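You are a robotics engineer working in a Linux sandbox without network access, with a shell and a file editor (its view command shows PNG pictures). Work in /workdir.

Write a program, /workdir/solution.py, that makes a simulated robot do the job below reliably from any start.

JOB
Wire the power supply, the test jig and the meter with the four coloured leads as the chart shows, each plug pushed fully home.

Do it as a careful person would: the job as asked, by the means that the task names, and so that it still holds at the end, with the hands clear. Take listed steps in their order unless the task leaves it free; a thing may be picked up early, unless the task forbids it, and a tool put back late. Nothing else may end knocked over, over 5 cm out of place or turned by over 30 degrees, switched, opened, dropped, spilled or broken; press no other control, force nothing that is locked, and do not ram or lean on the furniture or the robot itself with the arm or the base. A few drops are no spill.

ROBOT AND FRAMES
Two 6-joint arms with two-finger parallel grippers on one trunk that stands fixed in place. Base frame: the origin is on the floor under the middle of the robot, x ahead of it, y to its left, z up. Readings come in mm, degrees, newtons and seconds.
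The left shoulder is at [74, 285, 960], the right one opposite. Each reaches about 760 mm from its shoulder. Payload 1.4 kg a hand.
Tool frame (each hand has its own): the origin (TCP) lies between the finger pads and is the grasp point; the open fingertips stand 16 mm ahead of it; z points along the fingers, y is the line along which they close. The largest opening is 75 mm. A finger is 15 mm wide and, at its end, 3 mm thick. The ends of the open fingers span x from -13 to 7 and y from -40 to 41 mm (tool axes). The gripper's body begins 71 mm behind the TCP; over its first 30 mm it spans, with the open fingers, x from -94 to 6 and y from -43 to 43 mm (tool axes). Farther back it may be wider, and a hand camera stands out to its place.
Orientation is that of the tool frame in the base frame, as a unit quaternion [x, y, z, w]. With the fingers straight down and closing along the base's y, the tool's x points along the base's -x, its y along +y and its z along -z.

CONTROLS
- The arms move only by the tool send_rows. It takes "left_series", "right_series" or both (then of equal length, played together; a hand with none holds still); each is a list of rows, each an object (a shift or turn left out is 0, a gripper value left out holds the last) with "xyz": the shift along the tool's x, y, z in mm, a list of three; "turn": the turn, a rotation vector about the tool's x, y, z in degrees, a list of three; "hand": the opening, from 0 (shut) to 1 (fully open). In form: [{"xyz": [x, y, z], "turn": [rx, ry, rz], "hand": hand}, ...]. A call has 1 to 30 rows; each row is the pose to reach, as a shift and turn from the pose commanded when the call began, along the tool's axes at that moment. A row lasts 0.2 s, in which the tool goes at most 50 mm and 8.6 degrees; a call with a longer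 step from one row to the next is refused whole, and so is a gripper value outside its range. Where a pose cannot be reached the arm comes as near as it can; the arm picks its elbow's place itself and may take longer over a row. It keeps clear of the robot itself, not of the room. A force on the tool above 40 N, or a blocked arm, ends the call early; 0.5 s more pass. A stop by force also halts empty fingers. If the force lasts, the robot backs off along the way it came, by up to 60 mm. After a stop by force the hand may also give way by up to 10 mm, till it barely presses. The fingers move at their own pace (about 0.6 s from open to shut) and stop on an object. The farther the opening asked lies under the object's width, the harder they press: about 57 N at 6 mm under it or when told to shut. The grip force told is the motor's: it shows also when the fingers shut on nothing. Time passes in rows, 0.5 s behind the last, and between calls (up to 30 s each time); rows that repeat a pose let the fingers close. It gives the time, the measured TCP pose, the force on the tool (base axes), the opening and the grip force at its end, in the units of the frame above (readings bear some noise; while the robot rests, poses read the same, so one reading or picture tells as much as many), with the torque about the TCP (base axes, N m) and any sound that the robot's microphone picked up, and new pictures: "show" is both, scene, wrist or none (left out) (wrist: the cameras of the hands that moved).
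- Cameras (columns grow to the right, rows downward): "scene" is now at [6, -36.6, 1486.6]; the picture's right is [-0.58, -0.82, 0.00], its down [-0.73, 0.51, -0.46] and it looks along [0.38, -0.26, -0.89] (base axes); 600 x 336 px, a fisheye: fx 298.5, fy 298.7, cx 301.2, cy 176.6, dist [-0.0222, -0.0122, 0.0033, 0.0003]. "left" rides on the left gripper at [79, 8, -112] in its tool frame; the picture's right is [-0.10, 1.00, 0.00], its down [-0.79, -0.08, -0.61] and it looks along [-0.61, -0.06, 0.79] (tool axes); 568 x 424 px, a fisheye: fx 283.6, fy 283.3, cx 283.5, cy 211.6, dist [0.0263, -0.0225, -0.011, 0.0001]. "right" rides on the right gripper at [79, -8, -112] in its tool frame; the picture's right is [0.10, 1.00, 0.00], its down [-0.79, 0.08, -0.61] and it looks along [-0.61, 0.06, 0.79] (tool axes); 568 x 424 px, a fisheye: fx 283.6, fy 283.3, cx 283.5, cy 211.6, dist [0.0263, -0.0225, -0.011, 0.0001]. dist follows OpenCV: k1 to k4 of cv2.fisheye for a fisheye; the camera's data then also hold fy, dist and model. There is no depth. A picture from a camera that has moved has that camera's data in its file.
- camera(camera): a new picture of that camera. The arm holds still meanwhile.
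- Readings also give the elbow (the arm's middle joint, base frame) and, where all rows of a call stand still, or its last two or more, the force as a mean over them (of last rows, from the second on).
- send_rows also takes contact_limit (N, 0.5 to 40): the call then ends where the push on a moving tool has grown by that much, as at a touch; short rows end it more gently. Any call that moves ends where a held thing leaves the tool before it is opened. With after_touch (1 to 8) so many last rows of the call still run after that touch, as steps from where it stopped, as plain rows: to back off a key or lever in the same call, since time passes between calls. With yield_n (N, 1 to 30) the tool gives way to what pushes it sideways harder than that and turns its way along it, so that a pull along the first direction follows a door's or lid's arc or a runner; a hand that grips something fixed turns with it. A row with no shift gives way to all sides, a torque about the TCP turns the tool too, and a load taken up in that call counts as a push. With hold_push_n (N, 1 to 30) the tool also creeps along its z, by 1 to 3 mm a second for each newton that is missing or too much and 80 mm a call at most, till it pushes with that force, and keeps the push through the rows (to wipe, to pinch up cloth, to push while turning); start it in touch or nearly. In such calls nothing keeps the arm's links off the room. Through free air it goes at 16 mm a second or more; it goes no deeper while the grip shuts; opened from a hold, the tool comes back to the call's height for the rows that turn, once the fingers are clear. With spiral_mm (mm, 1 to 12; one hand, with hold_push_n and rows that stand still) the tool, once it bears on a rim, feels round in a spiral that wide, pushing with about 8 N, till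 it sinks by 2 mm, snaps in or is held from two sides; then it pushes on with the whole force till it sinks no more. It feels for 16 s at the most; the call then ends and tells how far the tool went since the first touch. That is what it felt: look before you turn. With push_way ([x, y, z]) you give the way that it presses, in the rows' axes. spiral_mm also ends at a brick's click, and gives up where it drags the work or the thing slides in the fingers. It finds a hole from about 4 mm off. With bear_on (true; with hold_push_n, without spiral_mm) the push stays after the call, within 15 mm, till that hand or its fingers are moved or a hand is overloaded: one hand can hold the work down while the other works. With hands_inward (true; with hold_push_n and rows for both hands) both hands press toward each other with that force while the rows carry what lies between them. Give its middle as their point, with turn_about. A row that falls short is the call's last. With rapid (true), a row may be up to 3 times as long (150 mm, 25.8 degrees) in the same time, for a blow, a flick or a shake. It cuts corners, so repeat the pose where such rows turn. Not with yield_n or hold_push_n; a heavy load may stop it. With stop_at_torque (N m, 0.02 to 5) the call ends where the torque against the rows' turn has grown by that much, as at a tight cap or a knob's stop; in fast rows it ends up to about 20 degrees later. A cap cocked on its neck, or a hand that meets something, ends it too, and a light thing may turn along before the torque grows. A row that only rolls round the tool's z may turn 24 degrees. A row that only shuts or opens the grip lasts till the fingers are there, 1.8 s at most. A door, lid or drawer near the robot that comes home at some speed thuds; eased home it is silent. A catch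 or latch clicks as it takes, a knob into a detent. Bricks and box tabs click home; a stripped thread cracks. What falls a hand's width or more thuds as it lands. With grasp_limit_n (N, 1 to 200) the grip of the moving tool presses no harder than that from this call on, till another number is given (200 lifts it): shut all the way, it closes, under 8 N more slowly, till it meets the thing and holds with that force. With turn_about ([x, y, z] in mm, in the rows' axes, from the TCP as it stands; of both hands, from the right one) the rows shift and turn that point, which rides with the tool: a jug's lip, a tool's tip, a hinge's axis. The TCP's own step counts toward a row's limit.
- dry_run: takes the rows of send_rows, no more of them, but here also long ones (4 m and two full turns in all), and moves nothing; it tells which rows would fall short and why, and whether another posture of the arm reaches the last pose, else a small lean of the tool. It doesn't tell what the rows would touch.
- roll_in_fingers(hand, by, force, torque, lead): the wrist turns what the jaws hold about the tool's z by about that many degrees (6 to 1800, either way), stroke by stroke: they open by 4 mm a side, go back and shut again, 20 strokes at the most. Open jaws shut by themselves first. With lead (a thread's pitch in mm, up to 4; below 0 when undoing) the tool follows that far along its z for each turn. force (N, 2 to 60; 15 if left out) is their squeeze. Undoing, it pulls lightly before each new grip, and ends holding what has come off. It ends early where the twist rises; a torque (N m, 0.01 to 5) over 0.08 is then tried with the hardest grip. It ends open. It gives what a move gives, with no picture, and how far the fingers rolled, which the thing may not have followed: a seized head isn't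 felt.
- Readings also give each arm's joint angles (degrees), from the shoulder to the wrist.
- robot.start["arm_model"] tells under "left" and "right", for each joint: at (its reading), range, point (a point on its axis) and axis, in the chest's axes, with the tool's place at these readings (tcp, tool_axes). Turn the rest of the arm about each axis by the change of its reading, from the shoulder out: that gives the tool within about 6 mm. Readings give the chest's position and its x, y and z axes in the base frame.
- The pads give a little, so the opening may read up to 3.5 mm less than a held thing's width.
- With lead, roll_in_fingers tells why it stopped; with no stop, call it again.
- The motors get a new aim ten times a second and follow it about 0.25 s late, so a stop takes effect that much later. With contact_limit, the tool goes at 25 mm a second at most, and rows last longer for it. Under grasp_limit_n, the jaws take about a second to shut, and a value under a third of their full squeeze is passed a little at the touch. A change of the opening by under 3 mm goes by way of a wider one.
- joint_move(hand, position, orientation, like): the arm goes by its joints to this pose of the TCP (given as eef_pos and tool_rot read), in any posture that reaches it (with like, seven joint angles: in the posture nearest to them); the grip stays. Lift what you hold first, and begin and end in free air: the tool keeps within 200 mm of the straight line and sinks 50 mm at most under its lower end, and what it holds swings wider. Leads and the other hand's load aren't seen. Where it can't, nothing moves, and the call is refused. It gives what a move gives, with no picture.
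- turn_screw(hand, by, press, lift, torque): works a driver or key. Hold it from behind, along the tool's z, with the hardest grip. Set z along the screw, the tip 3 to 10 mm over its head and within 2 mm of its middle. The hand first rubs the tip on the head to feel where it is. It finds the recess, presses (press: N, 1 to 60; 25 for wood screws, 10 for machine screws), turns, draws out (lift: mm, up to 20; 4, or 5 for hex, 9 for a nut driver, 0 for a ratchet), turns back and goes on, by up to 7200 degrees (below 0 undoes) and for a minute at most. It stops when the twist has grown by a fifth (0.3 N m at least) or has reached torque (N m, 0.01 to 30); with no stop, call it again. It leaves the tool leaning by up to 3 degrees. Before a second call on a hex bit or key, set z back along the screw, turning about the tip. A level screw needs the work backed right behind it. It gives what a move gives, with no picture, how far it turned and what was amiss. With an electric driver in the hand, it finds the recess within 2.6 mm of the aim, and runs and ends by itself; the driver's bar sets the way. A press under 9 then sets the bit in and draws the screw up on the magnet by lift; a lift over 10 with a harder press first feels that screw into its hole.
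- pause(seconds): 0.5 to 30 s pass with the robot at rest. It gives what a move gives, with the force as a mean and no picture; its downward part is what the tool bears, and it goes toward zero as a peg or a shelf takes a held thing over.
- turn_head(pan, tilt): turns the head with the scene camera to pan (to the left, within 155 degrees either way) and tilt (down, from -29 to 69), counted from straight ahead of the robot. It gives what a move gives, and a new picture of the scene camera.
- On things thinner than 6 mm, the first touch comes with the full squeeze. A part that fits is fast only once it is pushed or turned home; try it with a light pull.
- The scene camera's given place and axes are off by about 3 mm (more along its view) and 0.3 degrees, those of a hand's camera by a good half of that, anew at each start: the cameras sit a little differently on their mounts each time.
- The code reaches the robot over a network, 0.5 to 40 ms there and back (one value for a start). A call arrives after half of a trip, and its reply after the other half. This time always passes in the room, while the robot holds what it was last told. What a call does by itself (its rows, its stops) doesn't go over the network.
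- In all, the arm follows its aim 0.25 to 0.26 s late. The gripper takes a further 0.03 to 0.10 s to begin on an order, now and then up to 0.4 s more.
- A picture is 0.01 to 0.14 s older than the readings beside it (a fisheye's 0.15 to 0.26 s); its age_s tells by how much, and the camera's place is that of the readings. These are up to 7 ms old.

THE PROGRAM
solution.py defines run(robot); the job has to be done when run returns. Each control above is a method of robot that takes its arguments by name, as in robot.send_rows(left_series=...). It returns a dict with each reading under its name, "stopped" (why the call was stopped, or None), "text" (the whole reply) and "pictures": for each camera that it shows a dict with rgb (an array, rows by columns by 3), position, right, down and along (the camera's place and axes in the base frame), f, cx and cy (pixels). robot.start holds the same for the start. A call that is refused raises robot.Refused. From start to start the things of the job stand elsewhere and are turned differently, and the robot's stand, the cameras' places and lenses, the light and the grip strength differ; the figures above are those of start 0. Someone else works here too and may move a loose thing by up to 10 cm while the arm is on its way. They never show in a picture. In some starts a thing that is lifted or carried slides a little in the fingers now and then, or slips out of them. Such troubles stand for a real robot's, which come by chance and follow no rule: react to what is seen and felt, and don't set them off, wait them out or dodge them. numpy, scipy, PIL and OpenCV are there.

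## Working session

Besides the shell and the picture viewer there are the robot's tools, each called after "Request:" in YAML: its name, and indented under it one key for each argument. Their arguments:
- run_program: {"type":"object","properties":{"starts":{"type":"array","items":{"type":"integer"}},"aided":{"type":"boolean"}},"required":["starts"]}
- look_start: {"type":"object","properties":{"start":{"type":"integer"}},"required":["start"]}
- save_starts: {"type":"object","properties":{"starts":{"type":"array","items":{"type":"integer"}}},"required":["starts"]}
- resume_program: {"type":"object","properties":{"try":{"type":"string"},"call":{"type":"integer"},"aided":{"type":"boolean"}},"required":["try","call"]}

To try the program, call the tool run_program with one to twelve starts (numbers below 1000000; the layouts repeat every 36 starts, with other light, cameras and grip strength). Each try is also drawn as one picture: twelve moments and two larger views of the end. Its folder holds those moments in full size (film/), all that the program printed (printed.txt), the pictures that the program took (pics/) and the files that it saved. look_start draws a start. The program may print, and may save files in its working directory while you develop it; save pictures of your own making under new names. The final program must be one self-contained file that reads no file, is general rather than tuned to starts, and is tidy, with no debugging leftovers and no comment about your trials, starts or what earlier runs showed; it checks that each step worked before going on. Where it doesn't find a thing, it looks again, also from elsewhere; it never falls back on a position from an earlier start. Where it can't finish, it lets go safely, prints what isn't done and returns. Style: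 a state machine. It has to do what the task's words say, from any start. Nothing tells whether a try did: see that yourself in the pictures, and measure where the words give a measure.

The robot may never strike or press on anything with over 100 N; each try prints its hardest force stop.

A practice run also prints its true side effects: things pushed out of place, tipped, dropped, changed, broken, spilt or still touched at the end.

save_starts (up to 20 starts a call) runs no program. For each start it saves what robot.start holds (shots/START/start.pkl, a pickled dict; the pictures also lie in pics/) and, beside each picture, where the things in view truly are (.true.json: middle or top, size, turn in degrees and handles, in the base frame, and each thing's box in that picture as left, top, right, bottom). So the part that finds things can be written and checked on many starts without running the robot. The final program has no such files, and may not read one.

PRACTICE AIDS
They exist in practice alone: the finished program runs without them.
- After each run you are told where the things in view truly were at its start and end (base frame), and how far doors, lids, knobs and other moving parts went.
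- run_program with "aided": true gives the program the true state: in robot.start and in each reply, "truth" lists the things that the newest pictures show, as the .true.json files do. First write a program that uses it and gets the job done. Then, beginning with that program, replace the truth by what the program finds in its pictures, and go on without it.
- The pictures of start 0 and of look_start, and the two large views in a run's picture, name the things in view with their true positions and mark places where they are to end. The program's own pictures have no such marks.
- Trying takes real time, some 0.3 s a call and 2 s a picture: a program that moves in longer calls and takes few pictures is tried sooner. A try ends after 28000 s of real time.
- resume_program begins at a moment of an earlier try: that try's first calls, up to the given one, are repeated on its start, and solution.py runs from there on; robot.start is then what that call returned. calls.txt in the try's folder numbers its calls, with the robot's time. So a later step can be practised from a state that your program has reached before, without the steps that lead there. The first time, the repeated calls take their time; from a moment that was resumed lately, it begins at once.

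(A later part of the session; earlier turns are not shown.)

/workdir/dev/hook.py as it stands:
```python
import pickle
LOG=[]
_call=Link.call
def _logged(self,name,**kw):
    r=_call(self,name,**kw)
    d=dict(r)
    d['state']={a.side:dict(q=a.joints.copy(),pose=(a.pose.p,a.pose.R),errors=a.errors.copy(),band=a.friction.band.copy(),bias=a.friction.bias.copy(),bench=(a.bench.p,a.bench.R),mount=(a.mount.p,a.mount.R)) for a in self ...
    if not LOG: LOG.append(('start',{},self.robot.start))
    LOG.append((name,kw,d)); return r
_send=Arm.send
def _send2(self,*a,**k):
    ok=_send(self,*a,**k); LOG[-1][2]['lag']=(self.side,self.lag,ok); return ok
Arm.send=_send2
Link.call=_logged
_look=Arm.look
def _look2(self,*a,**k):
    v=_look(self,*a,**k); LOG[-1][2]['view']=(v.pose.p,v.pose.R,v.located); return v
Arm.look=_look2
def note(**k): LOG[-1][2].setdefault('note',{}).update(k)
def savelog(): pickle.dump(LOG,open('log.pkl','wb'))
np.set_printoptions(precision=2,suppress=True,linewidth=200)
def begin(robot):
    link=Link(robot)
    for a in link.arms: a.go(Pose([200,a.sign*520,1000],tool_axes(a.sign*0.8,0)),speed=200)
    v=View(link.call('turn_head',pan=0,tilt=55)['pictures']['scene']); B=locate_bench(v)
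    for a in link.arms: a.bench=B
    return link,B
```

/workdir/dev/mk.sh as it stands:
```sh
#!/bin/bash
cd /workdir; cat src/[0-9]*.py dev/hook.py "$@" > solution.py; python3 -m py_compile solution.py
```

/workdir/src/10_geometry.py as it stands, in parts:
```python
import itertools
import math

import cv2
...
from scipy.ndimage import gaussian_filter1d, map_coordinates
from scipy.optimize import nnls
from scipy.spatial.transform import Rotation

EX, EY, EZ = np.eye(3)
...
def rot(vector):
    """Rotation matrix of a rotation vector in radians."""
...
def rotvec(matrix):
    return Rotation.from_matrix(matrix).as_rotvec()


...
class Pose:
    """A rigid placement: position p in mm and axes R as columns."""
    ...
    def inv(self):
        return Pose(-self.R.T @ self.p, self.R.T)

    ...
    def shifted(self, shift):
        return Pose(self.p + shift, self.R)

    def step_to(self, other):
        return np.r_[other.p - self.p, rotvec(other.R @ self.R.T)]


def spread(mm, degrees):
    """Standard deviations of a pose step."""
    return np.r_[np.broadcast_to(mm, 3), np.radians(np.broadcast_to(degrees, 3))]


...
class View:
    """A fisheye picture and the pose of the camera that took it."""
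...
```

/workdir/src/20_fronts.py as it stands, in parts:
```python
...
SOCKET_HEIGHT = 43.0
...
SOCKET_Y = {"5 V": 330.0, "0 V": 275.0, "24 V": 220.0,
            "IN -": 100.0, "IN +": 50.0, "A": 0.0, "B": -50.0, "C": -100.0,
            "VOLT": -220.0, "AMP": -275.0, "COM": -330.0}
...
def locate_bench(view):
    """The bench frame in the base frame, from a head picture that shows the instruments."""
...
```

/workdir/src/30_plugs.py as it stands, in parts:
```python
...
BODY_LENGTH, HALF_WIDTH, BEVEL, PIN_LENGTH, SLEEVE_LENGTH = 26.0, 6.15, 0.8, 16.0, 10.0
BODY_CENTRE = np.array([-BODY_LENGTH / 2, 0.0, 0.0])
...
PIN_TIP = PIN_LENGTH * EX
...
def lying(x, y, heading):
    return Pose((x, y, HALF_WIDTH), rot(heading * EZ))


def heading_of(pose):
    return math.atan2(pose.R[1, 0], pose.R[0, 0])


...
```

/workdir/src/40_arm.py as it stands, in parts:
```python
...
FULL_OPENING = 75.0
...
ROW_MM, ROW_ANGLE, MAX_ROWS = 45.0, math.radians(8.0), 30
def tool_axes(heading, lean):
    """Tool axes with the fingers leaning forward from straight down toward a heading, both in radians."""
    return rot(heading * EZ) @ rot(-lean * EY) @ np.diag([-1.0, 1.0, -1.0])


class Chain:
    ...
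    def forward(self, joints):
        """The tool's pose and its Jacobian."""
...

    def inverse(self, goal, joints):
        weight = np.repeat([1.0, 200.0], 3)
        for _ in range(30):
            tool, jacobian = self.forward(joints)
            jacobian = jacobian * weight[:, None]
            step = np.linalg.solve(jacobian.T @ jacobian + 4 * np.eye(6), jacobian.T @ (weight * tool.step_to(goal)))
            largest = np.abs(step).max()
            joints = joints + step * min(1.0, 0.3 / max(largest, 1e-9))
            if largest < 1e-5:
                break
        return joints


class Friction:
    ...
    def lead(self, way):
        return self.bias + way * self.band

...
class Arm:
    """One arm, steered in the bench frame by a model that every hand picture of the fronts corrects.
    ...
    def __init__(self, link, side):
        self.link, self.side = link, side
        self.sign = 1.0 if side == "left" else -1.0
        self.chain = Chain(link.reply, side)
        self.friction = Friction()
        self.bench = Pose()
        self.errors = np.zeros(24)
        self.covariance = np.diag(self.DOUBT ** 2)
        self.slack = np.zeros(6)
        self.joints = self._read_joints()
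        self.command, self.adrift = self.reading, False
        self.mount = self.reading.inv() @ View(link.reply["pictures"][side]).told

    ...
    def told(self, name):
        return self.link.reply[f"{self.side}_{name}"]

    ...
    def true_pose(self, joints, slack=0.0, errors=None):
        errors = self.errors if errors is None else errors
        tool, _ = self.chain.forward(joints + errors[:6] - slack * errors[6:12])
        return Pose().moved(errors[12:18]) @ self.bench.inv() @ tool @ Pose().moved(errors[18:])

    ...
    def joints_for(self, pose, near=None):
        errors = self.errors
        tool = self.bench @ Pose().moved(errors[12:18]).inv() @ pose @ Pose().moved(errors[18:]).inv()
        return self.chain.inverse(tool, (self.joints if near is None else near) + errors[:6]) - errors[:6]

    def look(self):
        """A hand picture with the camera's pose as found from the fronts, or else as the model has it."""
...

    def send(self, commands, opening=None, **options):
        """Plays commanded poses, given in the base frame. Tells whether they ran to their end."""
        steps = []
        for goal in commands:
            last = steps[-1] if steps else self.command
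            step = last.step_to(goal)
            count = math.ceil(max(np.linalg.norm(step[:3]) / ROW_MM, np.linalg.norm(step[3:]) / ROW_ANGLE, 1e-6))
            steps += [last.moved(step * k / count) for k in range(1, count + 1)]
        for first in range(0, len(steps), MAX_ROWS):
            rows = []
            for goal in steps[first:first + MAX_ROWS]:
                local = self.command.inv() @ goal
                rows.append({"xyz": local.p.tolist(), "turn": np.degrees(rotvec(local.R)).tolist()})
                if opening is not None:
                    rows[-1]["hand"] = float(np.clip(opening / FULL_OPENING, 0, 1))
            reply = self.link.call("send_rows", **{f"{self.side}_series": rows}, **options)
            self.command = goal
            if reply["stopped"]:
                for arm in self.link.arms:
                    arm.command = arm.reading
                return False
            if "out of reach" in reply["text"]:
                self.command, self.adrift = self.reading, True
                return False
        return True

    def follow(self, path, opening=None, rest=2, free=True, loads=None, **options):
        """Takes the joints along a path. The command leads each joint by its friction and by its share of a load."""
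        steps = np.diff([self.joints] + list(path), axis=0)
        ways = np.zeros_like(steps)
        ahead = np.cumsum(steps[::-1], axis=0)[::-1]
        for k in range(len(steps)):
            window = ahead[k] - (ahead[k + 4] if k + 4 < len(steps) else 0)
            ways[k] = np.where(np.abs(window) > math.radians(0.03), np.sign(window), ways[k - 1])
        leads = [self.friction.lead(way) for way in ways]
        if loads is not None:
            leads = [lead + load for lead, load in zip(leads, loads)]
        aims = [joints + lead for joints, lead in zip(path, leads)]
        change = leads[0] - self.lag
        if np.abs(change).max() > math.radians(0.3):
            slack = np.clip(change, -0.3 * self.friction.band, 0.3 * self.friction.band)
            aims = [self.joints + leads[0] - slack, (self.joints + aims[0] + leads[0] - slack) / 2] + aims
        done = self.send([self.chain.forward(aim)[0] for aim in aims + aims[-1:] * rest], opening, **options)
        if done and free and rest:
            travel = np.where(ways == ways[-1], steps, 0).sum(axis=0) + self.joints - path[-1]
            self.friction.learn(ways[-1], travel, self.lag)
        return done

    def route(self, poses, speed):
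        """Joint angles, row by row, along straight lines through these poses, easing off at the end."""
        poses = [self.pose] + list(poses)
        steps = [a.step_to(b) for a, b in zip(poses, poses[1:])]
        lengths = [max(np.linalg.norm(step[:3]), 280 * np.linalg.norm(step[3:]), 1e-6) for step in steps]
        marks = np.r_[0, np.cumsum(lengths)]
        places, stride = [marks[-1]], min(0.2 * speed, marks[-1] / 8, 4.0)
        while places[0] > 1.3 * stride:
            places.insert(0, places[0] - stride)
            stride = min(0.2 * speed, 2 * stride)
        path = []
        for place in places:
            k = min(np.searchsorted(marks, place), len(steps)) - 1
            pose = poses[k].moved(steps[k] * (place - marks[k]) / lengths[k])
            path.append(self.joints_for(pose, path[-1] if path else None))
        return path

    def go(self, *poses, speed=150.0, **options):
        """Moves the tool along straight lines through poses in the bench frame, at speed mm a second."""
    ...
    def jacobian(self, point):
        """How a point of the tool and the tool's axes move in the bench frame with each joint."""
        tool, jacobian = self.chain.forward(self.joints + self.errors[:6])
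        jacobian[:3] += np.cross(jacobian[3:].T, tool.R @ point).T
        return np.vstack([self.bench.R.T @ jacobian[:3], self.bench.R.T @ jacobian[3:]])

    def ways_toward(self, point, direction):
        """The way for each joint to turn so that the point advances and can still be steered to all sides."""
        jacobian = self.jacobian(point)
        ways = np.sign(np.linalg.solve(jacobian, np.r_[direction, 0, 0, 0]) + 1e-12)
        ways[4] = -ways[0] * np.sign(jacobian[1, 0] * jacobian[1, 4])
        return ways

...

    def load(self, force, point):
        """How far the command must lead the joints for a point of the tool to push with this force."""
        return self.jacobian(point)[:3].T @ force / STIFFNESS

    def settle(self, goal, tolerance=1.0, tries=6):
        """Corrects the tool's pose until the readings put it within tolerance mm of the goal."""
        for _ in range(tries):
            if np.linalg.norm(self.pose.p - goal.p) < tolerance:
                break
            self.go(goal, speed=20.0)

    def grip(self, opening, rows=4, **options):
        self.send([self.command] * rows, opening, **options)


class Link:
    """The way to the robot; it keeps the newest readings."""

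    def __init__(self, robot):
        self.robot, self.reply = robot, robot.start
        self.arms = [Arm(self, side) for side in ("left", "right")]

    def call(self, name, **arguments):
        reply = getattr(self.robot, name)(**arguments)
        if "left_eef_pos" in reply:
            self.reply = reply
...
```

```bash
cd /workdir && python3 - <<'E'
import re
p='src/40_arm.py'; s=open(p).read()
a=s.index("    def ways_toward"); b=s.index("    def load(self")
s=s[:a]+s[b:]
a=s.index("    def settle"); b=s.index("    def grip")
s=s[:a]+'''    def press(self, point, force, advance, axes):
        """Pushes along the bench's x with a point of the tool, ready to follow by advance mm, and keeps these axes."""
        ways = np.sign(np.linalg.solve(self.jacobian(point), np.r_[advance, np.zeros(5)]))
        aim = (self.joints_for(Pose(self.pose.p + advance * EX, axes))
               + self.friction.lead(ways) + self.load(force * EX, point))
        now = self.joints + self.lag
        count = 3 + int(np.abs(aim - now).max() / math.radians(3))
        shares = np.minimum(np.arange(1, count + 3) / count, 1.0)
        return self.send([self.chain.forward(now + share * (aim - now))[0] for share in shares])

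'''+s[b:]
s=s.replace('''        self.send([self.command] * rows, opening, **options)
''','''        self.send([self.command] * rows, opening, **options)

    def recover(self):
        """Makes the commanded pose known again after a call that fell short; the hand has to be in free air."""
        if self.adrift:
            pose = self.reading
            try:
                self.link.call("joint_move", hand=self.side, position=pose.p.tolist(),
                               orientation=Rotation.from_matrix(pose.R).as_quat().tolist())
                self.command, self.adrift = pose, False
            except self.link.robot.Refused:
                pass
''')
s=s.replace('''    def send(self, commands''','''    def rows(self, commands):
        steps = [self.command.inv() @ command for command in commands]
        return [{"xyz": step.p.tolist(), "turn": np.degrees(rotvec(step.R)).tolist()} for step in steps]

    def reaches(self, poses, spare=4.0):
        """Whether the arm can go through these poses with so many degrees to spare in each joint."""
        away = self.bench(poses[0].p) - self.chain.points[0]
        joints = np.r_[math.atan2(away[1], away[0]) * self.chain.axes[0, 2], np.radians([40, 80, 40, 90, 0])]
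        commands = []
        for pose in poses:
            joints = self.joints_for(pose, joints)
            room = np.abs(joints[:, None] - self.chain.limits).min() * (self.chain.clip(joints) == joints).all()
            if room < math.radians(spare) or np.linalg.norm(self.true_pose(joints).p - pose.p) > 1.0:
                return False
            if joints[2] < math.radians(30):
                return False
            commands.append(self.chain.forward(joints)[0])
        commands.append(commands[-1].shifted(-3 * spare * EX))
        return "fall short" not in self.link.call("dry_run", **{f"{self.side}_series": self.rows(commands)})["text"]

    def send(self, commands''')
s=s.replace('''            rows = []
            for goal in steps[first:first + MAX_ROWS]:
                local = self.command.inv() @ goal
                rows.append({"xyz": local.p.tolist(), "turn": np.degrees(rotvec(local.R)).tolist()})
                if opening is not None:
                    rows[-1]["hand"] = float(np.clip(opening / FULL_OPENING, 0, 1))
            reply = self.link.call("send_rows", **{f"{self.side}_series": rows}, **options)
            self.command = goal
            if reply["stopped"]:
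                for arm in self.link.arms:
                    arm.command = arm.reading
                return False
''','''            batch = steps[first:first + MAX_ROWS]
            rows = self.rows(batch)
            if opening is not None:
                rows = [dict(row, hand=opening / FULL_OPENING) for row in rows]
            reply = self.link.call("send_rows", **{f"{self.side}_series": rows}, **options)
            self.command = batch[-1]
            if reply["stopped"]:
                for arm in self.link.arms:
                    arm.command, arm.adrift = arm.reading, True
                return False
''')
s=s.replace('''    def inverse(self, goal, joints):''','''    def clip(self, joints):
        return np.clip(joints, self.limits[:, 0] + 0.05, self.limits[:, 1] - 0.05)

    def inverse(self, goal, joints):''')
s=s.replace("path.append(self.joints_for(pose, path[-1] if path else None))","path.append(self.chain.clip(self.joints_for(pose, path[-1] if path else None)))")
s=s.replace("if done and free and rest:","if done and free and rest and not self.adrift:")
s=s.replace('''    def follow(self, path, opening=None, rest=2, free=True, loads=None, **options):
        """Takes the joints along a path. The command leads each joint by its friction and by its share of a load."""''','''    def follow(self, path, opening=None, rest=2, free=True, **options):
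        """Takes the joints along a path. The command leads each joint by its friction."""''')
s=s.replace('''        if loads is not None:
            leads = [lead + load for lead, load in zip(leads, loads)]
''','')
open(p,'w').write(s)
p='src/10_geometry.py'; s=open(p).read()
s=s.replace("from scipy.optimize import nnls\n","").replace("import itertools\nimport math\n","import collections\nimport enum\nimport itertools\nimport math\n")
open(p,'w').write(s)
E
cat > src/50_job.py <<'E'
# --------------------------------------------------------------------------- the job

WIRING = {"black": ("0 V", "IN -"), "red": ("24 V", "IN +"), "blue": ("C", "COM"), "yellow": ("A", "VOLT")}
HOME = -2.2           # where the front of a plug's body stands when the plug is home
FACE = 0.0            # where a pin's tip meets the front of a socket
LEAD_SPAN = 270.0     # how far a plug may be set down from the socket that holds its twin
HOVER = Pose((-40.0, 0.0, 70.0), tool_axes(0.0, math.radians(15)))                    # the tool in the plug frame
GRASP = Pose((-BODY_LENGTH - 1.5, 0.0, 8.0), tool_axes(0.0, math.radians(48)))
PINCHES = [Pose((-BODY_LENGTH / 2, 0.0, 11.0), tool_axes(heading, math.radians(lean)))
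           for heading in (0.0, math.pi) for lean in (15, 0, -15)]
HAND = np.array([(x, side * y, z) for side in (-1, 1) for x, y, z in (
    (7, 20, 16), (-13, 20, 10), (-35, 25, -14), (-58, 30, -38), (-94, 43, -71), (-94, 43, -101), (-45, 43, -71),
    (6, 43, -71), (50, 28, -100), (100, 32, -100), (100, 32, -135), (-35, 35, -210), (35, 35, -210))], float)
SIDESTEPS = (0.0, 0.0, 0.0, 0.8, -0.8, 0.0, 1.5, -1.5)


def socket_at(name):
    return np.array([0.0, SOCKET_Y[name], SOCKET_HEIGHT])


def raised(pose, height):
    return pose.shifted(height * EZ)


def keeps_clear(pose):
    """Whether a hand at this pose stays off the instruments and the things beside them."""
    x, y, z = pose(HAND).T
    return not ((x > np.where(np.abs(y) > 400, -35, -18)) & (z < np.where(np.abs(y) > 400, 75, 135))).any()


class State(enum.Enum):
    (START, CALIBRATE, SURVEY, SEARCH, CHOOSE, AIM, GRASP, SHIFT, MEASURE, APPROACH, CATCH, PRESS, RELEASE, CHECK,
     REGRASP, PUT_DOWN, INSPECT, FINISH, DONE) = range(19)


class Job:
    """Wires one plug at a time. Each state is a method that does its step, checks it and names the next state."""

    def __init__(self, robot):
        self.link = Link(robot)
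        self.bench = None
        self.seated = set()
        self.loose = {}
        self.setbacks = []
        self.rounds = collections.Counter()
        self.tries = collections.Counter()
        self.colour = self.socket = self.arm = self.plug = self.held = None
        self.parked = set()

    def run(self):
        state = State.START
        while state is not State.DONE:
            state = self.step(state)

    def step(self, state):
        self.rounds[state] += 1
        self.tries[state] += 1
        return getattr(self, state.name.lower())()

    # ---- helpers

    def open_sockets(self, colour):
        return [name for name in WIRING[colour] if name not in self.seated]

    def park(self):
        for arm in self.link.arms:
            if arm not in self.parked:
                rest = arm.bench.inv() @ Pose((200.0, arm.sign * 520.0, 1000.0), tool_axes(arm.sign * 0.8, 0.0))
                here = arm.pose
                if here.p[2] < rest.p[2] - 110:
                    arm.go(Pose((here.p[0], here.p[1], rest.p[2] - 90), here.R), speed=200)
                arm.recover()
                arm.go(rest, speed=200)
                self.parked.add(arm)

    def travel(self, arm, pose, **options):
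        """Takes an empty hand to a pose by way of the free air above it; the other arm makes room."""
        if any(other not in self.parked for other in self.link.arms if other is not arm):
            self.park()
        way = [raised(pose, max(140.0 - pose.p[2], 0.0))] if arm in self.parked else []
        self.parked.discard(arm)
        return arm.go(*way, pose, speed=180, **options)

    def head_view(self, pan=0.0, tilt=55.0):
        return View(self.link.call("turn_head", pan=pan, tilt=tilt)["pictures"]["scene"])

    def plugs_in(self, view, colour, least):
        """The loose plugs of a colour in a picture, the clearest first."""
        return [plug for score, plug in find_plugs(view, colour)
                if score > least and abs(plug.p[1]) < 640 and plug(BODY_CENTRE)[0] < -20
                and not (abs(plug.p[1]) > 410 and plug(BODY_CENTRE)[0] > -45)]

    def holding(self):
        return abs(self.arm.told("opening") - 2 * HALF_WIDTH) < 1.8

    def poised(self, tip, pitch=0.0):
        """The tool's pose that puts the held pin's tip so far from the socket's mouth, nose down by pitch degrees."""
        plug = Pose(socket_at(self.socket) + tip, rot(math.radians(pitch) * EY)) @ Pose(-PIN_TIP)
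        return plug @ self.held.inv()

    def tip(self, tool):
        return (tool @ self.held)(PIN_TIP) - socket_at(self.socket)

    def setback(self, why):
        print(f"{self.colour} plug for {self.socket}: {why}")
        self.setbacks.append((self.colour, self.plug.p))

    def serves(self, arm, socket):
        grip = Pose(socket_at(socket)) @ GRASP
        return arm.reaches([raised(grip, 80).shifted(-80 * EX), grip.shifted(20 * EX)])

    def can_take(self, arm, plug, grip, spare=4.0):
        poses = [raised(plug @ HOVER, 50), raised(plug @ grip, 45), plug @ grip]
        return all(map(keeps_clear, poses)) and arm.reaches(poses, spare)

    def hover_over(self, arm, plug):
        """A pose from which the hand's camera sees a plug well."""
        for turn in (0, 30, -30, 60, -60, 90, -90, 135, -135, 180):
            pose = plug @ Pose(R=rot(math.radians(turn) * EZ)) @ HOVER
            if keeps_clear(pose) and arm.reaches([raised(pose, 60), pose]):
                return pose
        return None

    def seat_gap(self, view, colour, socket):
        """How far a plug stands out from its home in a socket, or None where the socket shows no such plug."""
        fits = [fit_plug([view], colour, Pose(socket_at(socket) + (HOME - out) * EX), spread((3, 0.6, 0.6), (4, 2, 2)))
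                for out in (0, 4, 8, 12)]
        pose, share = max(fits, key=lambda fit: fit[1])
        return HOME - pose.p[0] if share > 0.45 else None

    # ---- states

    def start(self):
        self.park()
        for pan, tilt in ((0, 55), (0, 47), (12, 58), (-12, 58), (0, 64)):
            self.bench = locate_bench(self.head_view(pan, tilt))
            if self.bench is not None:
                for arm in self.link.arms:
                    arm.bench = self.bench
                return State.CALIBRATE
        print("The instruments were not found.")
        return State.FINISH

    def calibrate(self):
        for arm in self.link.arms:
            fixes = 0
            for x, y, z, heading, lean in ((-150, 200, 130, 0, 30), (-110, 130, 90, 12, 45), (-120, 190, 80, -12, 45),
                                           (-140, 100, 140, 0, 30), (-130, 260, 110, -10, 35), (-130, 60, 90, 0, 40)):
                axes = tool_axes(math.radians(arm.sign * heading), math.radians(lean))
                self.travel(arm, Pose((x, arm.sign * y, z), axes))
                fixes += arm.look().located
                if fixes == 3:
                    break
            if fixes == 0:
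                print(f"The {arm.side} hand's camera does not find the instruments.")
                return State.FINISH
        return State.SURVEY

    def survey(self):
        colours = [colour for colour in WIRING if self.open_sockets(colour)]
        if not colours:
            return State.INSPECT
        if self.rounds[State.SURVEY] > 30:
            return State.FINISH
        self.park()
        view = self.head_view()
        view.pose = self.bench.inv() @ view.told
        self.loose = {colour: self.plugs_in(view, colour, 0.35)[:len(self.open_sockets(colour))] for colour in colours}
        return State.CHOOSE if any(self.loose.values()) else State.SEARCH

    def search(self):
        return State.FINISH

    def choose(self):
        options = []
        for colour, plugs in self.loose.items():
            sockets = self.open_sockets(colour)
            plugs = sorted(plugs, key=lambda plug: -plug.p[1])
            if len(plugs) < len(sockets):
                sockets = sorted(sockets, key=lambda name: min((abs(SOCKET_Y[name] - plug.p[1]) for plug in plugs),
                                                               default=0))
            for plug, socket in zip(plugs, sockets):
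                span = max(np.linalg.norm(other.p - socket_at(socket)) for other in plugs if other is not plug) \
                    if len(plugs) == 2 else 0.0
                cost = list(WIRING).index(colour) - span / 1000 - 10 * (len(sockets) == 1)
                cost += 6 * sum(other == colour and np.linalg.norm(place - plug.p) < 30 for other, place in self.setbacks)
                options.append((cost, colour, socket, plug))
        for _, self.colour, self.socket, self.plug in sorted(options, key=lambda option: option[0]):
            side = SOCKET_Y[self.socket] + self.plug.p[1] / 2 + 1.5 * self.bench.p[1]
            arms = sorted(self.link.arms, key=lambda arm: -arm.sign * side)
            able = [arm for arm in arms if self.serves(arm, self.socket) and self.can_take(arm, self.plug, GRASP)]
            arms = sorted(self.link.arms, key=lambda arm: -arm.sign * self.bench(self.plug.p)[1])
            self.arm = (able + arms)[0]
            self.tries.clear()
            return State.AIM
        return State.SEARCH

    def aim(self):
        arm = self.arm
        hover = self.hover_over(arm, self.plug)
        if hover is None or self.tries[State.AIM] > 4:
            self.setback("cannot be looked at")
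            return State.SURVEY
        self.travel(arm, hover, opening=30)
        view = arm.look()
        plugs = self.plugs_in(view, self.colour, 0.45)
        plug = min(plugs, key=lambda plug: np.linalg.norm(plug(BODY_CENTRE) - self.plug(BODY_CENTRE)), default=None)
        if plug is None or np.linalg.norm(plug(BODY_CENTRE) - self.plug(BODY_CENTRE)) > 40:
            self.setback("not where it was seen")
            return State.SURVEY
        plug, share = fit_plug([view], self.colour, plug, spread((3, 3, 1), (3, 3, 6)))
        step = self.plug.step_to(plug)
        self.plug = lying(*plug.p[:2], heading_of(plug))
        if np.linalg.norm(step[:2]) > 20 or abs(step[5]) > math.radians(20):
            return State.AIM
        if self.serves(arm, self.socket) and self.can_take(arm, self.plug, GRASP):
            return State.GRASP
        return State.SHIFT

    def shift(self):
        arm, plug = self.arm, self.plug
        takers = [other for other in self.link.arms if self.serves(other, self.socket)]
        anchors = [socket_at(name) for name in WIRING[self.colour] if name in self.seated]
        spots = [lying(x, y, heading) for x in (-70, -100, -130, -160) for y in plug.p[1] + np.arange(-150, 151, 50)
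                 for heading in np.radians(np.arange(-60, 61, 30))]
        spots = [spot for spot in spots if all(np.linalg.norm(spot.p - anchor) < LEAD_SPAN for anchor in anchors)]
        spots.sort(key=lambda spot: np.linalg.norm(plug.step_to(spot) * [1, 1, 1, 60, 60, 60])
                   + 40 * abs(heading_of(spot)))
        pinches = [pinch for pinch in PINCHES if keeps_clear(plug @ pinch)
                   and arm.reaches([raised(plug @ pinch, 50), plug @ pinch])]
        for spot in spots:
            if pinches and any(self.can_take(taker, spot, GRASP, 10.0) for taker in takers):
                for pinch in pinches:
                    if keeps_clear(spot @ pinch) and arm.reaches([raised(plug @ pinch, 25), raised(spot @ pinch, 25),
                                                                  spot @ pinch]):
                        arm.go(raised(plug @ pinch, 50), raised(plug @ pinch, 15))
                        arm.go(plug @ pinch, speed=25, free=False)
                        arm.grip(0, rows=6)
                        if self.holding():
                            arm.go(raised(plug @ pinch, 20), raised(spot @ pinch, 20), raised(spot @ pinch, 1),
                                   speed=80, free=False)
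                        else:
                            self.setback("not caught")
                        arm.grip(26)
                        arm.go(raised(arm.pose, 50), speed=80)
                        return State.SURVEY
        self.setback("out of reach")
        return State.SURVEY

    def grasp(self):
        arm = self.arm
        grip = Pose(-arm.middle * EY) @ GRASP
        arm.go(raised(self.plug @ grip, 50), raised(self.plug @ grip, 18))
        plug, share = fit_plug([arm.look()], self.colour, self.plug, spread((1.5, 3, 2), (2, 2, 3)), (7, 4, 2))
        if share < 0.4:
            arm.go(raised(arm.pose, 40))
            return State.AIM
        self.plug = lying(*plug.p[:2], heading_of(plug))
        arm.go(self.plug @ grip, speed=25, free=False)
        arm.grip(0, rows=6)
        if not self.holding():
            self.setback("not caught")
            arm.grip(30)
            arm.go(raised(arm.pose, 60), speed=80)
            return State.SURVEY
        x, _, z = (arm.pose.inv() @ self.plug).p
        self.held = Pose((x, arm.middle, z), GRASP.R.T)
        arm.go(raised(arm.pose, 45), speed=60, free=False)
        return State.MEASURE

    def measure(self):
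        arm = self.arm
        stand = self.poised((-100.0, 0.0, 0.0), 25.0)
        arm.go(raised(stand, 20), stand, speed=100)
        if not self.holding() or self.tries[State.MEASURE] > 5:
            self.setback("slipped")
            return State.PUT_DOWN
        view = arm.look()
        pose, clarity, _ = fit_held(view, self.colour, view.tool @ self.held, np.array([1.5, 1.5, 3.5]))
        self.held = view.tool.inv() @ pose
        arm.middle = self.held.p[1]
        arm.go(self.poised((-30.0, 0.0, 1.5)), speed=80)
        arm.look()
        return State.APPROACH

    def approach(self):
        arm = self.arm
        if self.tries[State.APPROACH] > 24:
            self.setback("the hole was not found")
            return State.PUT_DOWN
        aim = np.array([-4.0, SIDESTEPS[self.tries[State.CATCH] % len(SIDESTEPS)], 1.5])
        arm.go(self.poised(aim - 11 * EX), speed=30, free=False)
        arm.go(self.poised(aim), speed=15)
        if not self.holding():
            self.setback("slipped")
            return State.PUT_DOWN
        view = arm.look()
        self.seen = self.tip(view.tool)
        error = self.seen - aim
        return State.CATCH if abs(error[1]) < 0.8 and abs(error[2]) < 1.6 else State.APPROACH

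    def catch(self):
        arm = self.arm
        arm.go(self.poised((FACE + 6, *self.seen[1:])), speed=10, free=False)
        tip = self.tip(arm.pose)
        if tip[2] > -2.2:
            return State.PRESS
        return State.MEASURE if self.tries[State.CATCH] % 3 == 0 and arm.go(self.poised((-30, 0, 0))) else State.APPROACH

    def press(self):
        arm, point, axes = self.arm, self.held(PIN_TIP), self.poised(np.zeros(3)).R
        snapped = False
        for force in (3, 6, 8, 10, 12, 14, 16, 18, 20):
            pushed = arm.press(point, force, 2.0, axes)
            snapped = "snap" in str(self.link.reply.get("heard"))
            tip = self.tip(arm.pose)
            if snapped or not pushed or tip[2] < -3.5 or (force >= 10 and tip[0] < FACE + 5):
                break
        arm.press(point, 0.0, 0.0, axes)
        if not self.holding():
            return State.RELEASE
        depth = self.tip(arm.look().tool)[0]
        if snapped or depth > FACE + 6:
            return State.RELEASE
        return State.APPROACH

    def release(self):
        arm = self.arm
        arm.grip(28)
        arm.go(arm.pose.shifted((-22.0, 0.0, 12.0)), arm.pose.shifted((-35.0, 0.0, 50.0)), speed=60, free=False)
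        return State.CHECK

    def check(self):
        arm = self.arm
        arm.go(Pose(socket_at(self.socket) + (-75.0, 0.0, 80.0), tool_axes(0.0, math.radians(5))))
        gap = self.seat_gap(arm.look(), self.colour, self.socket)
        if gap is None:
            self.setback("not in its socket")
        elif gap > 2.2:
            self.setback("not home")
        self.seated.add(self.socket)
        return State.SURVEY

    def regrasp(self):
        return State.SURVEY

    def put_down(self):
        arm = self.arm
        if arm.told("opening") > 2:
            tip = self.tip(arm.pose)
            back = self.poised((min(tip[0], -70.0), tip[1], 5.0))
            arm.go(back, raised(back, HALF_WIDTH - SOCKET_HEIGHT - 4), speed=60, free=False)
        arm.grip(30)
        arm.go(arm.pose.shifted((-10.0, 0.0, 60.0)), speed=80, free=False)
        return State.SURVEY

    def inspect(self):
        return State.FINISH

    def finish(self):
        self.park()
        for colour in WIRING:
            for socket in self.open_sockets(colour):
                print(f"Not done: the {colour} lead is not home in {socket}.")
        return State.DONE


def run(robot):
    Job(robot).run()
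E
sed -i 's/        self.slack = np.zeros(6)$/        self.slack = np.zeros(6)\n        self.middle = 0.0    # where the fingers meet along the y of the tool, as its camera has it/' src/40_arm.py
cat > dev/trace.py <<'E'
import time as _time, traceback as _tb, builtins as _b
_out=open('trace.txt','w')
def say(*a): _b.print(*a,file=_out,flush=True)
def print(*a): say('>>>',*a); _b.print(*a)
_J=[None]
def _f(x,n=1): return '['+' '.join('%.*f'%(n,v) for v in np.ravel(x))+']'
def _truth(job):
    for n,k,r in LOG[::-1]:
        if r.get('truth'): return r['truth']
    return []
_step=Job.step
def _step2(self,state):
    _J[0]=self; i0=len(LOG); t0=_time.process_time()
    say('==',state.name,self.colour,self.socket,self.arm and self.arm.side,'i',i0)
    nxt=_step(self,state)
    for i in range(i0,len(LOG)):
        n,k,r=LOG[i]; r['job']=dict(state=state.name,colour=self.colour,socket=self.socket,held=self.held and (self.held.p,self.held.R),plug=self.plug and (self.plug.p,self.plug.R))
        if n in('send_rows','joint_move'):
            ex=[l[:150] for l in r['text'].split('\n') if not l.startswith(('left_','right_','chest','head','t:','stops so'))]
            if ex: say('   !',i,ex)
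    a=self.arm
    if state.name=='SURVEY': say('   loose',{c:[_f(np.r_[p.p[:2],math.degrees(heading_of(p))],0) for p in ps] for c,ps in self.loose.items()})
    if state.name=='START': say('   bench',self.bench and self.bench.p)
    if state.name in('APPROACH','CATCH','PRESS'): say('   tip',_f(self.tip(a.pose)),'seen',_f(getattr(self,'seen',0)),'open',a.told('opening'))
    if state.name=='GRASP' and self.held: say('   held',_f((GRASP@self.held).p),'open',a.told('opening'))
    return nxt
Job.step=_step2
_fp=fit_plug
def fit_plug(vs,c,P,*a,**k):
    Q,s=_fp(vs,c,P,*a,**k); d=P.inv()@Q
    say('   fit_plug',c,_f(Q.p),'hd %.0f'%math.degrees(heading_of(Q)),'d',_f(d.p),_f(np.degrees(rotvec(d.R))),'share %.2f'%s,'loc',vs[0].located); note(P=(Q.p,Q.R),c=c); return Q,s
_fh=fit_held
def fit_held(v,c,P,*a,**k):
    o=_fh(v,c,P,*a,**k); d=P.inv()@o[0]
    say('   fit_held',c,'tip',_f(d(PIN_TIP)-PIN_TIP),'pitch %.1f'%np.degrees(rotvec(d.R))[1],_f(o[1],2),_f(o[2]),'loc',v.located); note(P=(o[0].p,o[0].R),c=c); return o
_fps=find_plugs
def find_plugs(v,c):
    o=_fps(v,c); say('   find',c,' '.join('%.2f'%s+_f(np.r_[p.p[:2],math.degrees(heading_of(p))],0) for s,p in o[:5])); return o
_press=Arm.press
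def _press2(self,p,F,*a):
    ok=_press(self,p,F,*a); say('     F',F,ok,_f(_J[0].tip(self.pose)),self.link.reply.get('heard','')); return ok
Arm.press=_press2
_look3=Arm.look
def _look4(self,*a,**k):
    before=self.pose; v=_look3(self,*a,**k); j=_J[0]
    say('     look',len(LOG)-1,v.located,_f(before.step_to(v.tool)*[1,1,1,57.3,57.3,57.3]),('tip '+_f(j.tip(v.tool))) if j.held and j.holding() else ''); return v
Arm.look=_look4
def run(robot):
    try: Job(robot).run()
    except Exception: say(_tb.format_exc()); raise
    finally: savelog()
E
dev/mk.sh dev/trace.py
```

```text
(no output)
```

Request:
run_program:
  starts: [1]
  aided: true

```text
start 1: the program ran to its end; ended at 560 s after 341 calls; force stops 0; side effects: none; picture: runs/019_start1/film.png
truly, at the start (base frame, mm): black test lead middle [351.0, 235.0, 743.0]; black plug middle [482.0, 265.0, 746.0], turned -111.0 degrees; black plug middle [428.0, 125.0, 746.0], turned -111.0 degrees; red test lead middle [284.0, -26.0, 744.0]; red plug middle [384.0, 62.0, 746.0], turned -84.0 degrees; red plug middle [406.0, -85.0, 746.0], turned -82.0 degrees; blue test lead middle [309.0, -54.0, 743.0]; blue plug middle [440.0, -17.0, 746.0], turned -107.0 degrees; blue plug middle [390.0, -159.0, 746.0], turned -108.0 degrees; yellow test lead middle [310.0, -240.0, 743.0]; yellow plug middle [444.0, -234.0, 746.0], turned -121.0 degrees; yellow plug middle [366.0, -362.0, 746.0], turned -121.0 degrees
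truly, at the end (base frame, mm): black test lead middle [417.0, 188.0, 761.0]; black plug middle [523.0, 275.0, 785.0], turned -90.0 degrees; black plug middle [523.0, 100.0, 785.0], turned -90.0 degrees; red test lead middle [415.0, 136.0, 762.0]; red plug middle [522.0, 220.0, 785.0], turned -90.0 degrees; red plug middle [523.0, 50.0, 785.0], turned -90.0 degrees; blue test lead middle [426.0, -206.0, 759.0]; blue plug middle [522.0, -100.0, 785.0], turned -90.0 degrees; blue plug middle [522.0, -330.0, 785.0], turned -91.0 degrees; yellow test lead middle [428.0, -127.0, 760.0]; yellow plug middle [523.0, 0.0, 785.0], turned -89.0 degrees; yellow plug middle [522.0, -220.0, 785.0], turned -90.0 degrees; spool of grey wire middle [545.0, -545.0, 763.0], turned -90.0 degrees; spool of purple wire middle [545.0, -460.0, 763.0], turned -90.0 degrees; carton of cable ties middle [545.0, 545.0, 760.0], turned -93.0 degrees; carton of crimps middle [545.0, 460.0, 760.0], turned -91.0 degrees
```

View /workdir/runs/019_start1/film.png

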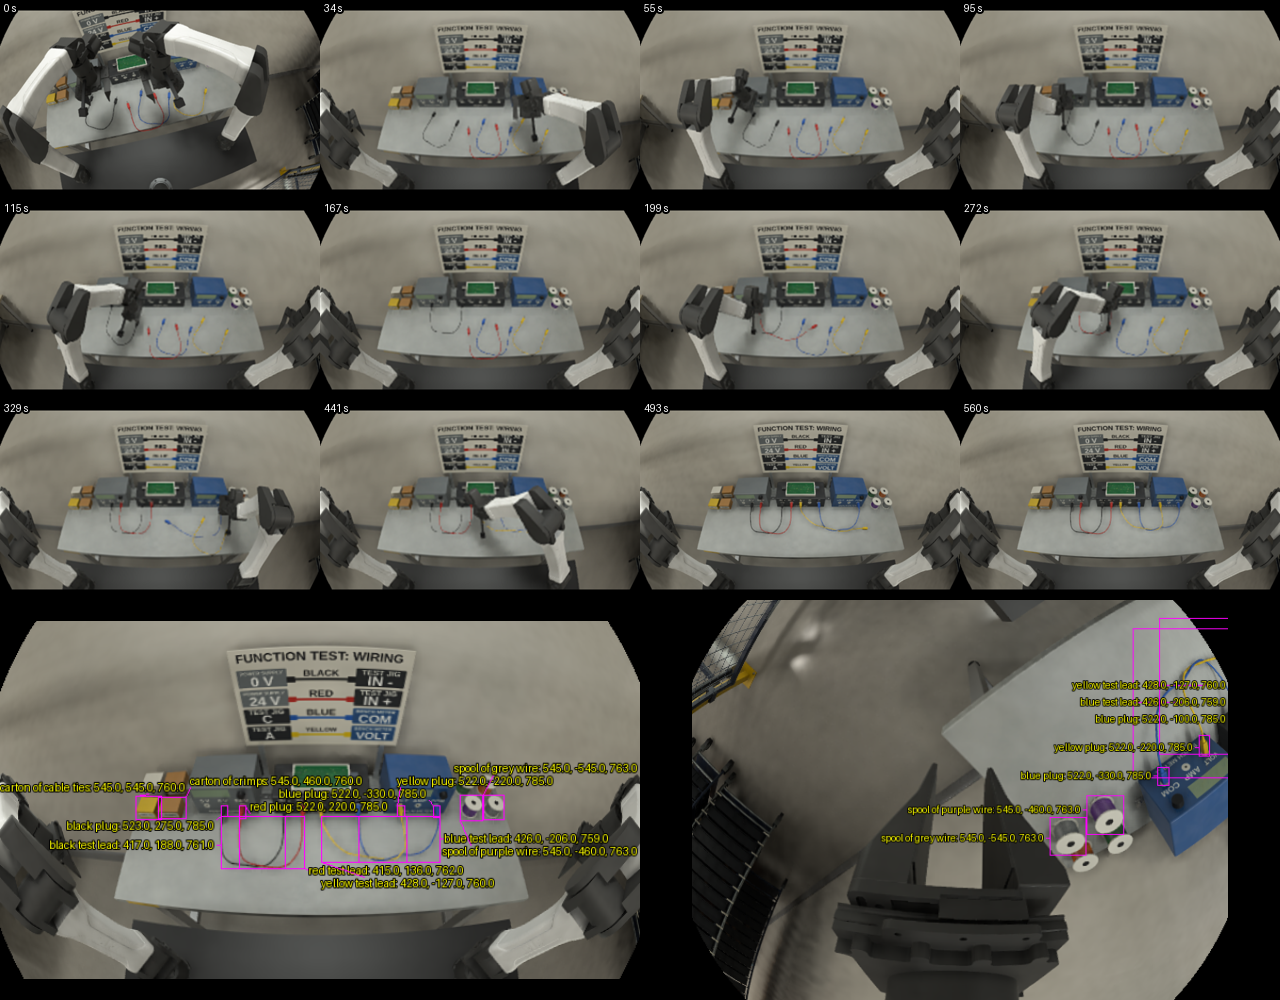

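```bash
cd /workdir && grep -v "^   find" runs/019_start1/trace.txt | cut -c1-220 | head -150
```

```text
== START None None None i 0
   ! 1 ["left joints allow a turn about the tool's z of: [110.0, -130.0]"]
   ! 2 ["right joints allow a turn about the tool's z of: [130.0, -110.0]"]
   bench [538.05   2.15 741.1 ]
== CALIBRATE None None None i 4
     look 5 True [5.1 -1.8 2.7 0.1 -1.7 -0.6] 
     look 7 True [-0.4 1.5 -0.4 0.1 -0.5 -0.2] 
     look 9 True [-1.0 -1.8 1.1 0.4 -0.5 0.0] 
     look 13 True [1.2 -2.3 -1.6 -1.4 0.7 2.2] 
     look 15 True [0.5 -1.1 -2.4 -0.8 -0.2 0.2] 
     look 17 True [-0.3 1.1 -1.0 -0.4 -0.3 -0.1] 
   ! 4 ["left joints allow a turn about the tool's z of: [140.0, -100.0]"]
   ! 6 ["left joints allow a turn about the tool's z of: [160.0, -80.0]"]
   ! 8 ["left joints allow a turn about the tool's z of: [130.0, -110.0]"]
   ! 10 ["left joints allow a turn about the tool's z of: [130.0, -110.0]"]
   ! 11 ["left joints allow a turn about the tool's z of: [110.0, -130.0]"]
   ! 12 ["right joints allow a turn about the tool's z of: [100.0, -140.0]"]
   ! 14 ["right joints allow a turn about the tool's z of: [80.0, -160.0]"]
   ! 16 ["right joints allow a turn about the tool's z of: [110.0, -130.0]"]
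== SURVEY None None None i 18
   ! 18 ["right joints allow a turn about the tool's z of: [110.0, -130.0]"]
   ! 19 ["right joints allow a turn about the tool's z of: [130.0, -110.0]"]
   loose {'black': ['[-44 261 -18]', '[-98 122 -18]'], 'red': ['[-120 -84 6]', '[-142 63 6]'], 'blue': ['[-86 -21 -18]', '[-138 -164 -24]'], 'yellow': ['[-163 -369 -36]', '[-84 -238 -30]']}
== CHOOSE None None None i 21
== AIM black 0 V left i 23
     look 25 True [0.7 -0.2 -0.3 0.1 -0.0 0.1] 
   fit_plug black [-43.1 261.4 6.0] hd -21 d [1.1 0.2 -0.2] [0.3 -2.4 2.8] share 1.00 loc True
   ! 24 ["left joints allow a turn about the tool's z of: [110.0, -130.0]"]
== GRASP black 0 V left i 28
     look 29 True [0.9 -0.3 0.4 0.1 -0.2 0.2] 
   fit_plug black [-42.4 261.4 5.3] hd -21 d [0.7 0.3 -0.8] [-1.2 -0.9 -0.1] share 0.93 loc True
   ! 28 ["left joints allow a turn about the tool's z of: [100.0, -140.0]"]
   ! 30 ["left joints allow a turn about the tool's z of: [100.0, -140.0]"]
   ! 31 ["left joints allow a turn about the tool's z of: [100.0, -140.0]"]
   ! 32 ["left joints allow a turn about the tool's z of: [100.0, -140.0]"]
   held [-4.0 0.0 -3.0] open 11.8
== MEASURE black 0 V left i 33
     look 34 True [0.6 0.2 0.2 -0.1 -0.1 -0.0] tip [-98.6 -1.4 1.0]
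   fit_held black tip [-0.0 2.6 -1.9] pitch 0.0 [0.42 0.47 0.23 0.35] [-0.0 -0.0 -0.4 -0.4] loc True
     look 36 True [0.6 0.3 0.2 0.0 -0.1 -0.1] tip [-30.5 1.0 1.8]
   ! 33 ["left joints allow a turn about the tool's z of: [130.0, -120.0]"]
   ! 35 ["left joints allow a turn about the tool's z of: [120.0, -110.0]"]
== APPROACH black 0 V left i 37
     look 39 True [0.1 -0.8 0.0 0.0 -0.2 -0.1] tip [-1.3 -1.7 3.4]
   ! 37 ["left joints allow a turn about the tool's z of: [120.0, -110.0]"]
   ! 38 ["left joints allow a turn about the tool's z of: [120.0, -110.0]"]
   tip [-1.3 -1.4 3.2] seen [-1.3 -1.7 3.4] open 11.8
== APPROACH black 0 V left i 40
     look 42 True [0.0 -0.2 -0.0 0.0 -0.1 -0.1] tip [-3.5 0.4 2.6]
   ! 40 ["left joints allow a turn about the tool's z of: [120.0, -110.0]"]
   ! 41 ["left joints allow a turn about the tool's z of: [120.0, -110.0]"]
   tip [-3.5 0.4 2.6] seen [-3.5 0.4 2.6] open 11.8
== CATCH black 0 V left i 43
   ! 43 ["left joints allow a turn about the tool's z of: [120.0, -110.0]"]
   tip [3.4 0.6 0.6] seen [-3.5 0.4 2.6] open 11.8
== PRESS black 0 V left i 44
     F 3 True [5.5 0.1 1.3] 
     F 6 True [7.1 0.3 1.6] 
     F 8 True [10.6 0.1 1.8] 
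     F 10 True [12.7 -0.0 2.7] 
     F 12 True [14.0 -0.1 2.8] 
     F 14 True [18.4 -0.0 3.6] snap
     F 0.0 True [15.5 0.2 1.3] 
     look 51 True [-0.6 -0.1 -0.8 0.1 -0.0 0.0] tip [14.9 0.1 0.5]
   ! 44 ["left joints allow a turn about the tool's z of: [120.0, -110.0]"]
   ! 45 ["left joints allow a turn about the tool's z of: [120.0, -110.0]"]
   ! 46 ["left joints allow a turn about the tool's z of: [120.0, -110.0]"]
   ! 47 ["left joints allow a turn about the tool's z of: [120.0, -110.0]"]
   ! 48 ["left joints allow a turn about the tool's z of: [120.0, -110.0]"]
   ! 49 ["left joints allow a turn about the tool's z of: [120.0, -110.0]", 'heard: snap']
   ! 50 ["left joints allow a turn about the tool's z of: [120.0, -110.0]"]
   tip [15.2 0.2 0.8] seen [-3.5 0.4 2.6] open 11.8
== RELEASE black 0 V left i 52
   ! 52 ["left joints allow a turn about the tool's z of: [120.0, -110.0]"]
   ! 53 ["left joints allow a turn about the tool's z of: [120.0, -110.0]"]
== CHECK black 0 V left i 54
     look 55 True [0.1 0.1 -0.7 0.0 0.2 -0.1] 
   fit_plug black [-1.0 275.0 43.0] hd 0 d [1.2 -0.0 -0.0] [-0.3 -0.3 0.1] share 0.91 loc True
   fit_plug black [-1.2 275.0 43.1] hd 0 d [5.0 -0.0 0.1] [-0.4 0.0 0.1] share 0.89 loc True
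   fit_plug black [-10.0 275.0 43.0] hd 1 d [0.2 -0.0 0.0] [-0.1 0.1 0.9] share 0.48 loc True
   fit_plug black [-13.9 274.9 43.1] hd 1 d [0.3 -0.1 0.1] [-0.2 0.1 0.8] share 0.39 loc True
   ! 54 ["left joints allow a turn about the tool's z of: [120.0, -120.0]"]
== SURVEY black 0 V left i 56
   ! 56 ["left joints allow a turn about the tool's z of: [120.0, -110.0]"]
   ! 57 ["left joints allow a turn about the tool's z of: [110.0, -130.0]"]
   loose {'black': ['[-97 122 -12]'], 'red': ['[-120 -84 6]', '[-143 63 6]'], 'blue': ['[-86 -21 -18]', '[-136 -164 -24]'], 'yellow': ['[-163 -369 -36]', '[-84 -238 -30]']}
== CHOOSE black 0 V left i 59
== AIM black IN - left i 62
     look 64 True [-0.6 0.0 0.4 -0.0 0.0 0.0] 
   fit_plug black [-96.8 122.5 6.0] hd -15 d [-1.3 -1.1 -0.2] [-0.2 -1.7 -2.8] share 1.00 loc True
   ! 63 ["left joints allow a turn about the tool's z of: [140.0, -100.0]"]
== GRASP black IN - left i 67
     look 68 True [0.6 0.0 0.6 0.1 -0.1 0.0] 
   fit_plug black [-95.4 122.4 4.7] hd -15 d [1.3 0.2 -1.5] [-0.2 -0.3 0.0] share 1.00 loc True
   ! 67 ["left joints allow a turn about the tool's z of: [130.0, -110.0]"]
   ! 69 ["left joints allow a turn about the tool's z of: [130.0, -110.0]"]
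   ! 70 ["left joints allow a turn about the tool's z of: [130.0, -110.0]"]
   ! 71 ["left joints allow a turn about the tool's z of: [130.0, -110.0]"]
   held [-5.4 2.6 -4.1] open 11.8
== MEASURE black IN - left i 72
     look 73 True [0.1 0.4 -0.1 0.0 0.1 0.1] tip [-97.4 -0.5 3.5]
   fit_held black tip [-0.0 0.1 -2.2] pitch 0.1 [0.45 0.49 0.34 0.39] [-0.0 -0.0 -0.2 -0.3] loc True
     look 75 True [0.1 -0.0 -0.1 -0.0 -0.1 0.0] tip [-31.2 -1.3 0.3]
   ! 72 ["left joints allow a turn about the tool's z of: [150.0, -90.0]"]
   ! 74 ["left joints allow a turn about the tool's z of: [140.0, -90.0]"]
== APPROACH black IN - left i 76
     look 78 True [-0.7 -0.4 -0.3 -0.0 -0.1 -0.1] tip [-3.0 -0.6 1.9]
   ! 76 ["left joints allow a turn about the tool's z of: [140.0, -90.0]"]
   ! 77 ["left joints allow a turn about the tool's z of: [140.0, -90.0]"]
   tip [-2.6 -0.4 1.9] seen [-3.0 -0.6 1.9] open 11.8
== CATCH black IN - left i 79
   ! 79 ["left joints allow a turn about the tool's z of: [140.0, -100.0]"]
   tip [3.5 0.7 0.5] seen [-3.0 -0.6 1.9] open 11.8
== PRESS black IN - left i 80
     F 3 True [4.4 0.9 0.9] 
     F 6 True [6.1 0.7 1.4] 
     F 8 True [10.1 0.6 1.8] 
     F 10 True [12.2 0.8 2.2] 
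     F 12 True [13.8 0.6 2.5] 
     F 14 True [14.5 0.7 2.9] 
     F 16 True [18.8 0.9 3.3] snap
     F 0.0 True [16.2 2.2 1.1] 
     look 88 True [-1.1 -1.9 -0.7 0.0 0.0 -0.4] tip [15.1 0.1 0.5]
   ! 80 ["left joints allow a turn about the tool's z of: [140.0, -90.0]"]
   ! 81 ["left joints allow a turn about the tool's z of: [140.0, -90.0]"]
   ! 82 ["left joints allow a turn about the tool's z of: [140.0, -90.0]"]
   ! 83 ["left joints allow a turn about the tool's z of: [140.0, -90.0]"]
   ! 84 ["left joints allow a turn about the tool's z of: [140.0, -90.0]"]
   ! 85 ["left joints allow a turn about the tool's z of: [140.0, -90.0]"]
   ! 86 ["left joints allow a turn about the tool's z of: [140.0, -90.0]", 'heard: snap']
   ! 87 ["left joints allow a turn about the tool's z of: [140.0, -100.0]"]
   tip [15.6 1.3 0.8] seen [-3.0 -0.6 1.9] open 11.8
== RELEASE black IN - left i 89
   ! 89 ["left joints allow a turn about the tool's z of: [140.0, -90.0]"]
   ! 90 ["left joints allow a turn about the tool's z of: [140.0, -90.0]"]
== CHECK black IN - left i 91
     look 92 True [-0.1 0.2 -0.3 -0.0 0.2 -0.0] 
   fit_plug black [-1.0 99.9 42.9] hd -1 d [1.2 -0.1 -0.1] [-4.0 -0.2 -0.8] share 0.55 loc True
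   fit_plug black [-1.2 99.8 43.0] hd -1 d [5.0 -0.2 -0.0] [-4.5 -0.0 -0.6] share 0.55 loc True
   fit_plug black [-10.1 99.8 43.0] hd 0 d [0.1 -0.2 -0.0] [-2.6 -0.1 0.2] share 0.00 loc True
   fit_plug black [-14.2 99.7 43.0] hd 1 d [-0.0 -0.3 -0.0] [-2.1 -0.0 1.0] share 0.00 loc True
   ! 91 ["left joints allow a turn about the tool's z of: [150.0, -90.0]"]
== SURVEY black IN - left i 93
   ! 93 ["left joints allow a turn about the tool's z of: [140.0, -90.0]"]
   ! 94 ["left joints allow a turn about the tool's z of: [110.0, -130.0]"]
   loose {'red': ['[-120 -84 6]', '[-142 63 6]'], 'blue': ['[-137 -161 -18]', '[-86 -21 -18]'], 'yellow': ['[-160 -368 -30]', '[-84 -238 -30]']}
== CHOOSE black IN - left i 96
== AIM red 24 V left i 98
     look 100 True [-0.2 -0.1 0.1 -0.1 0.0 0.0] 
   fit_plug red [-141.7 64.0 6.2] hd 6 d [0.9 -0.4 0.0] [1.3 -1.2 -0.1] share 1.00 loc True
```

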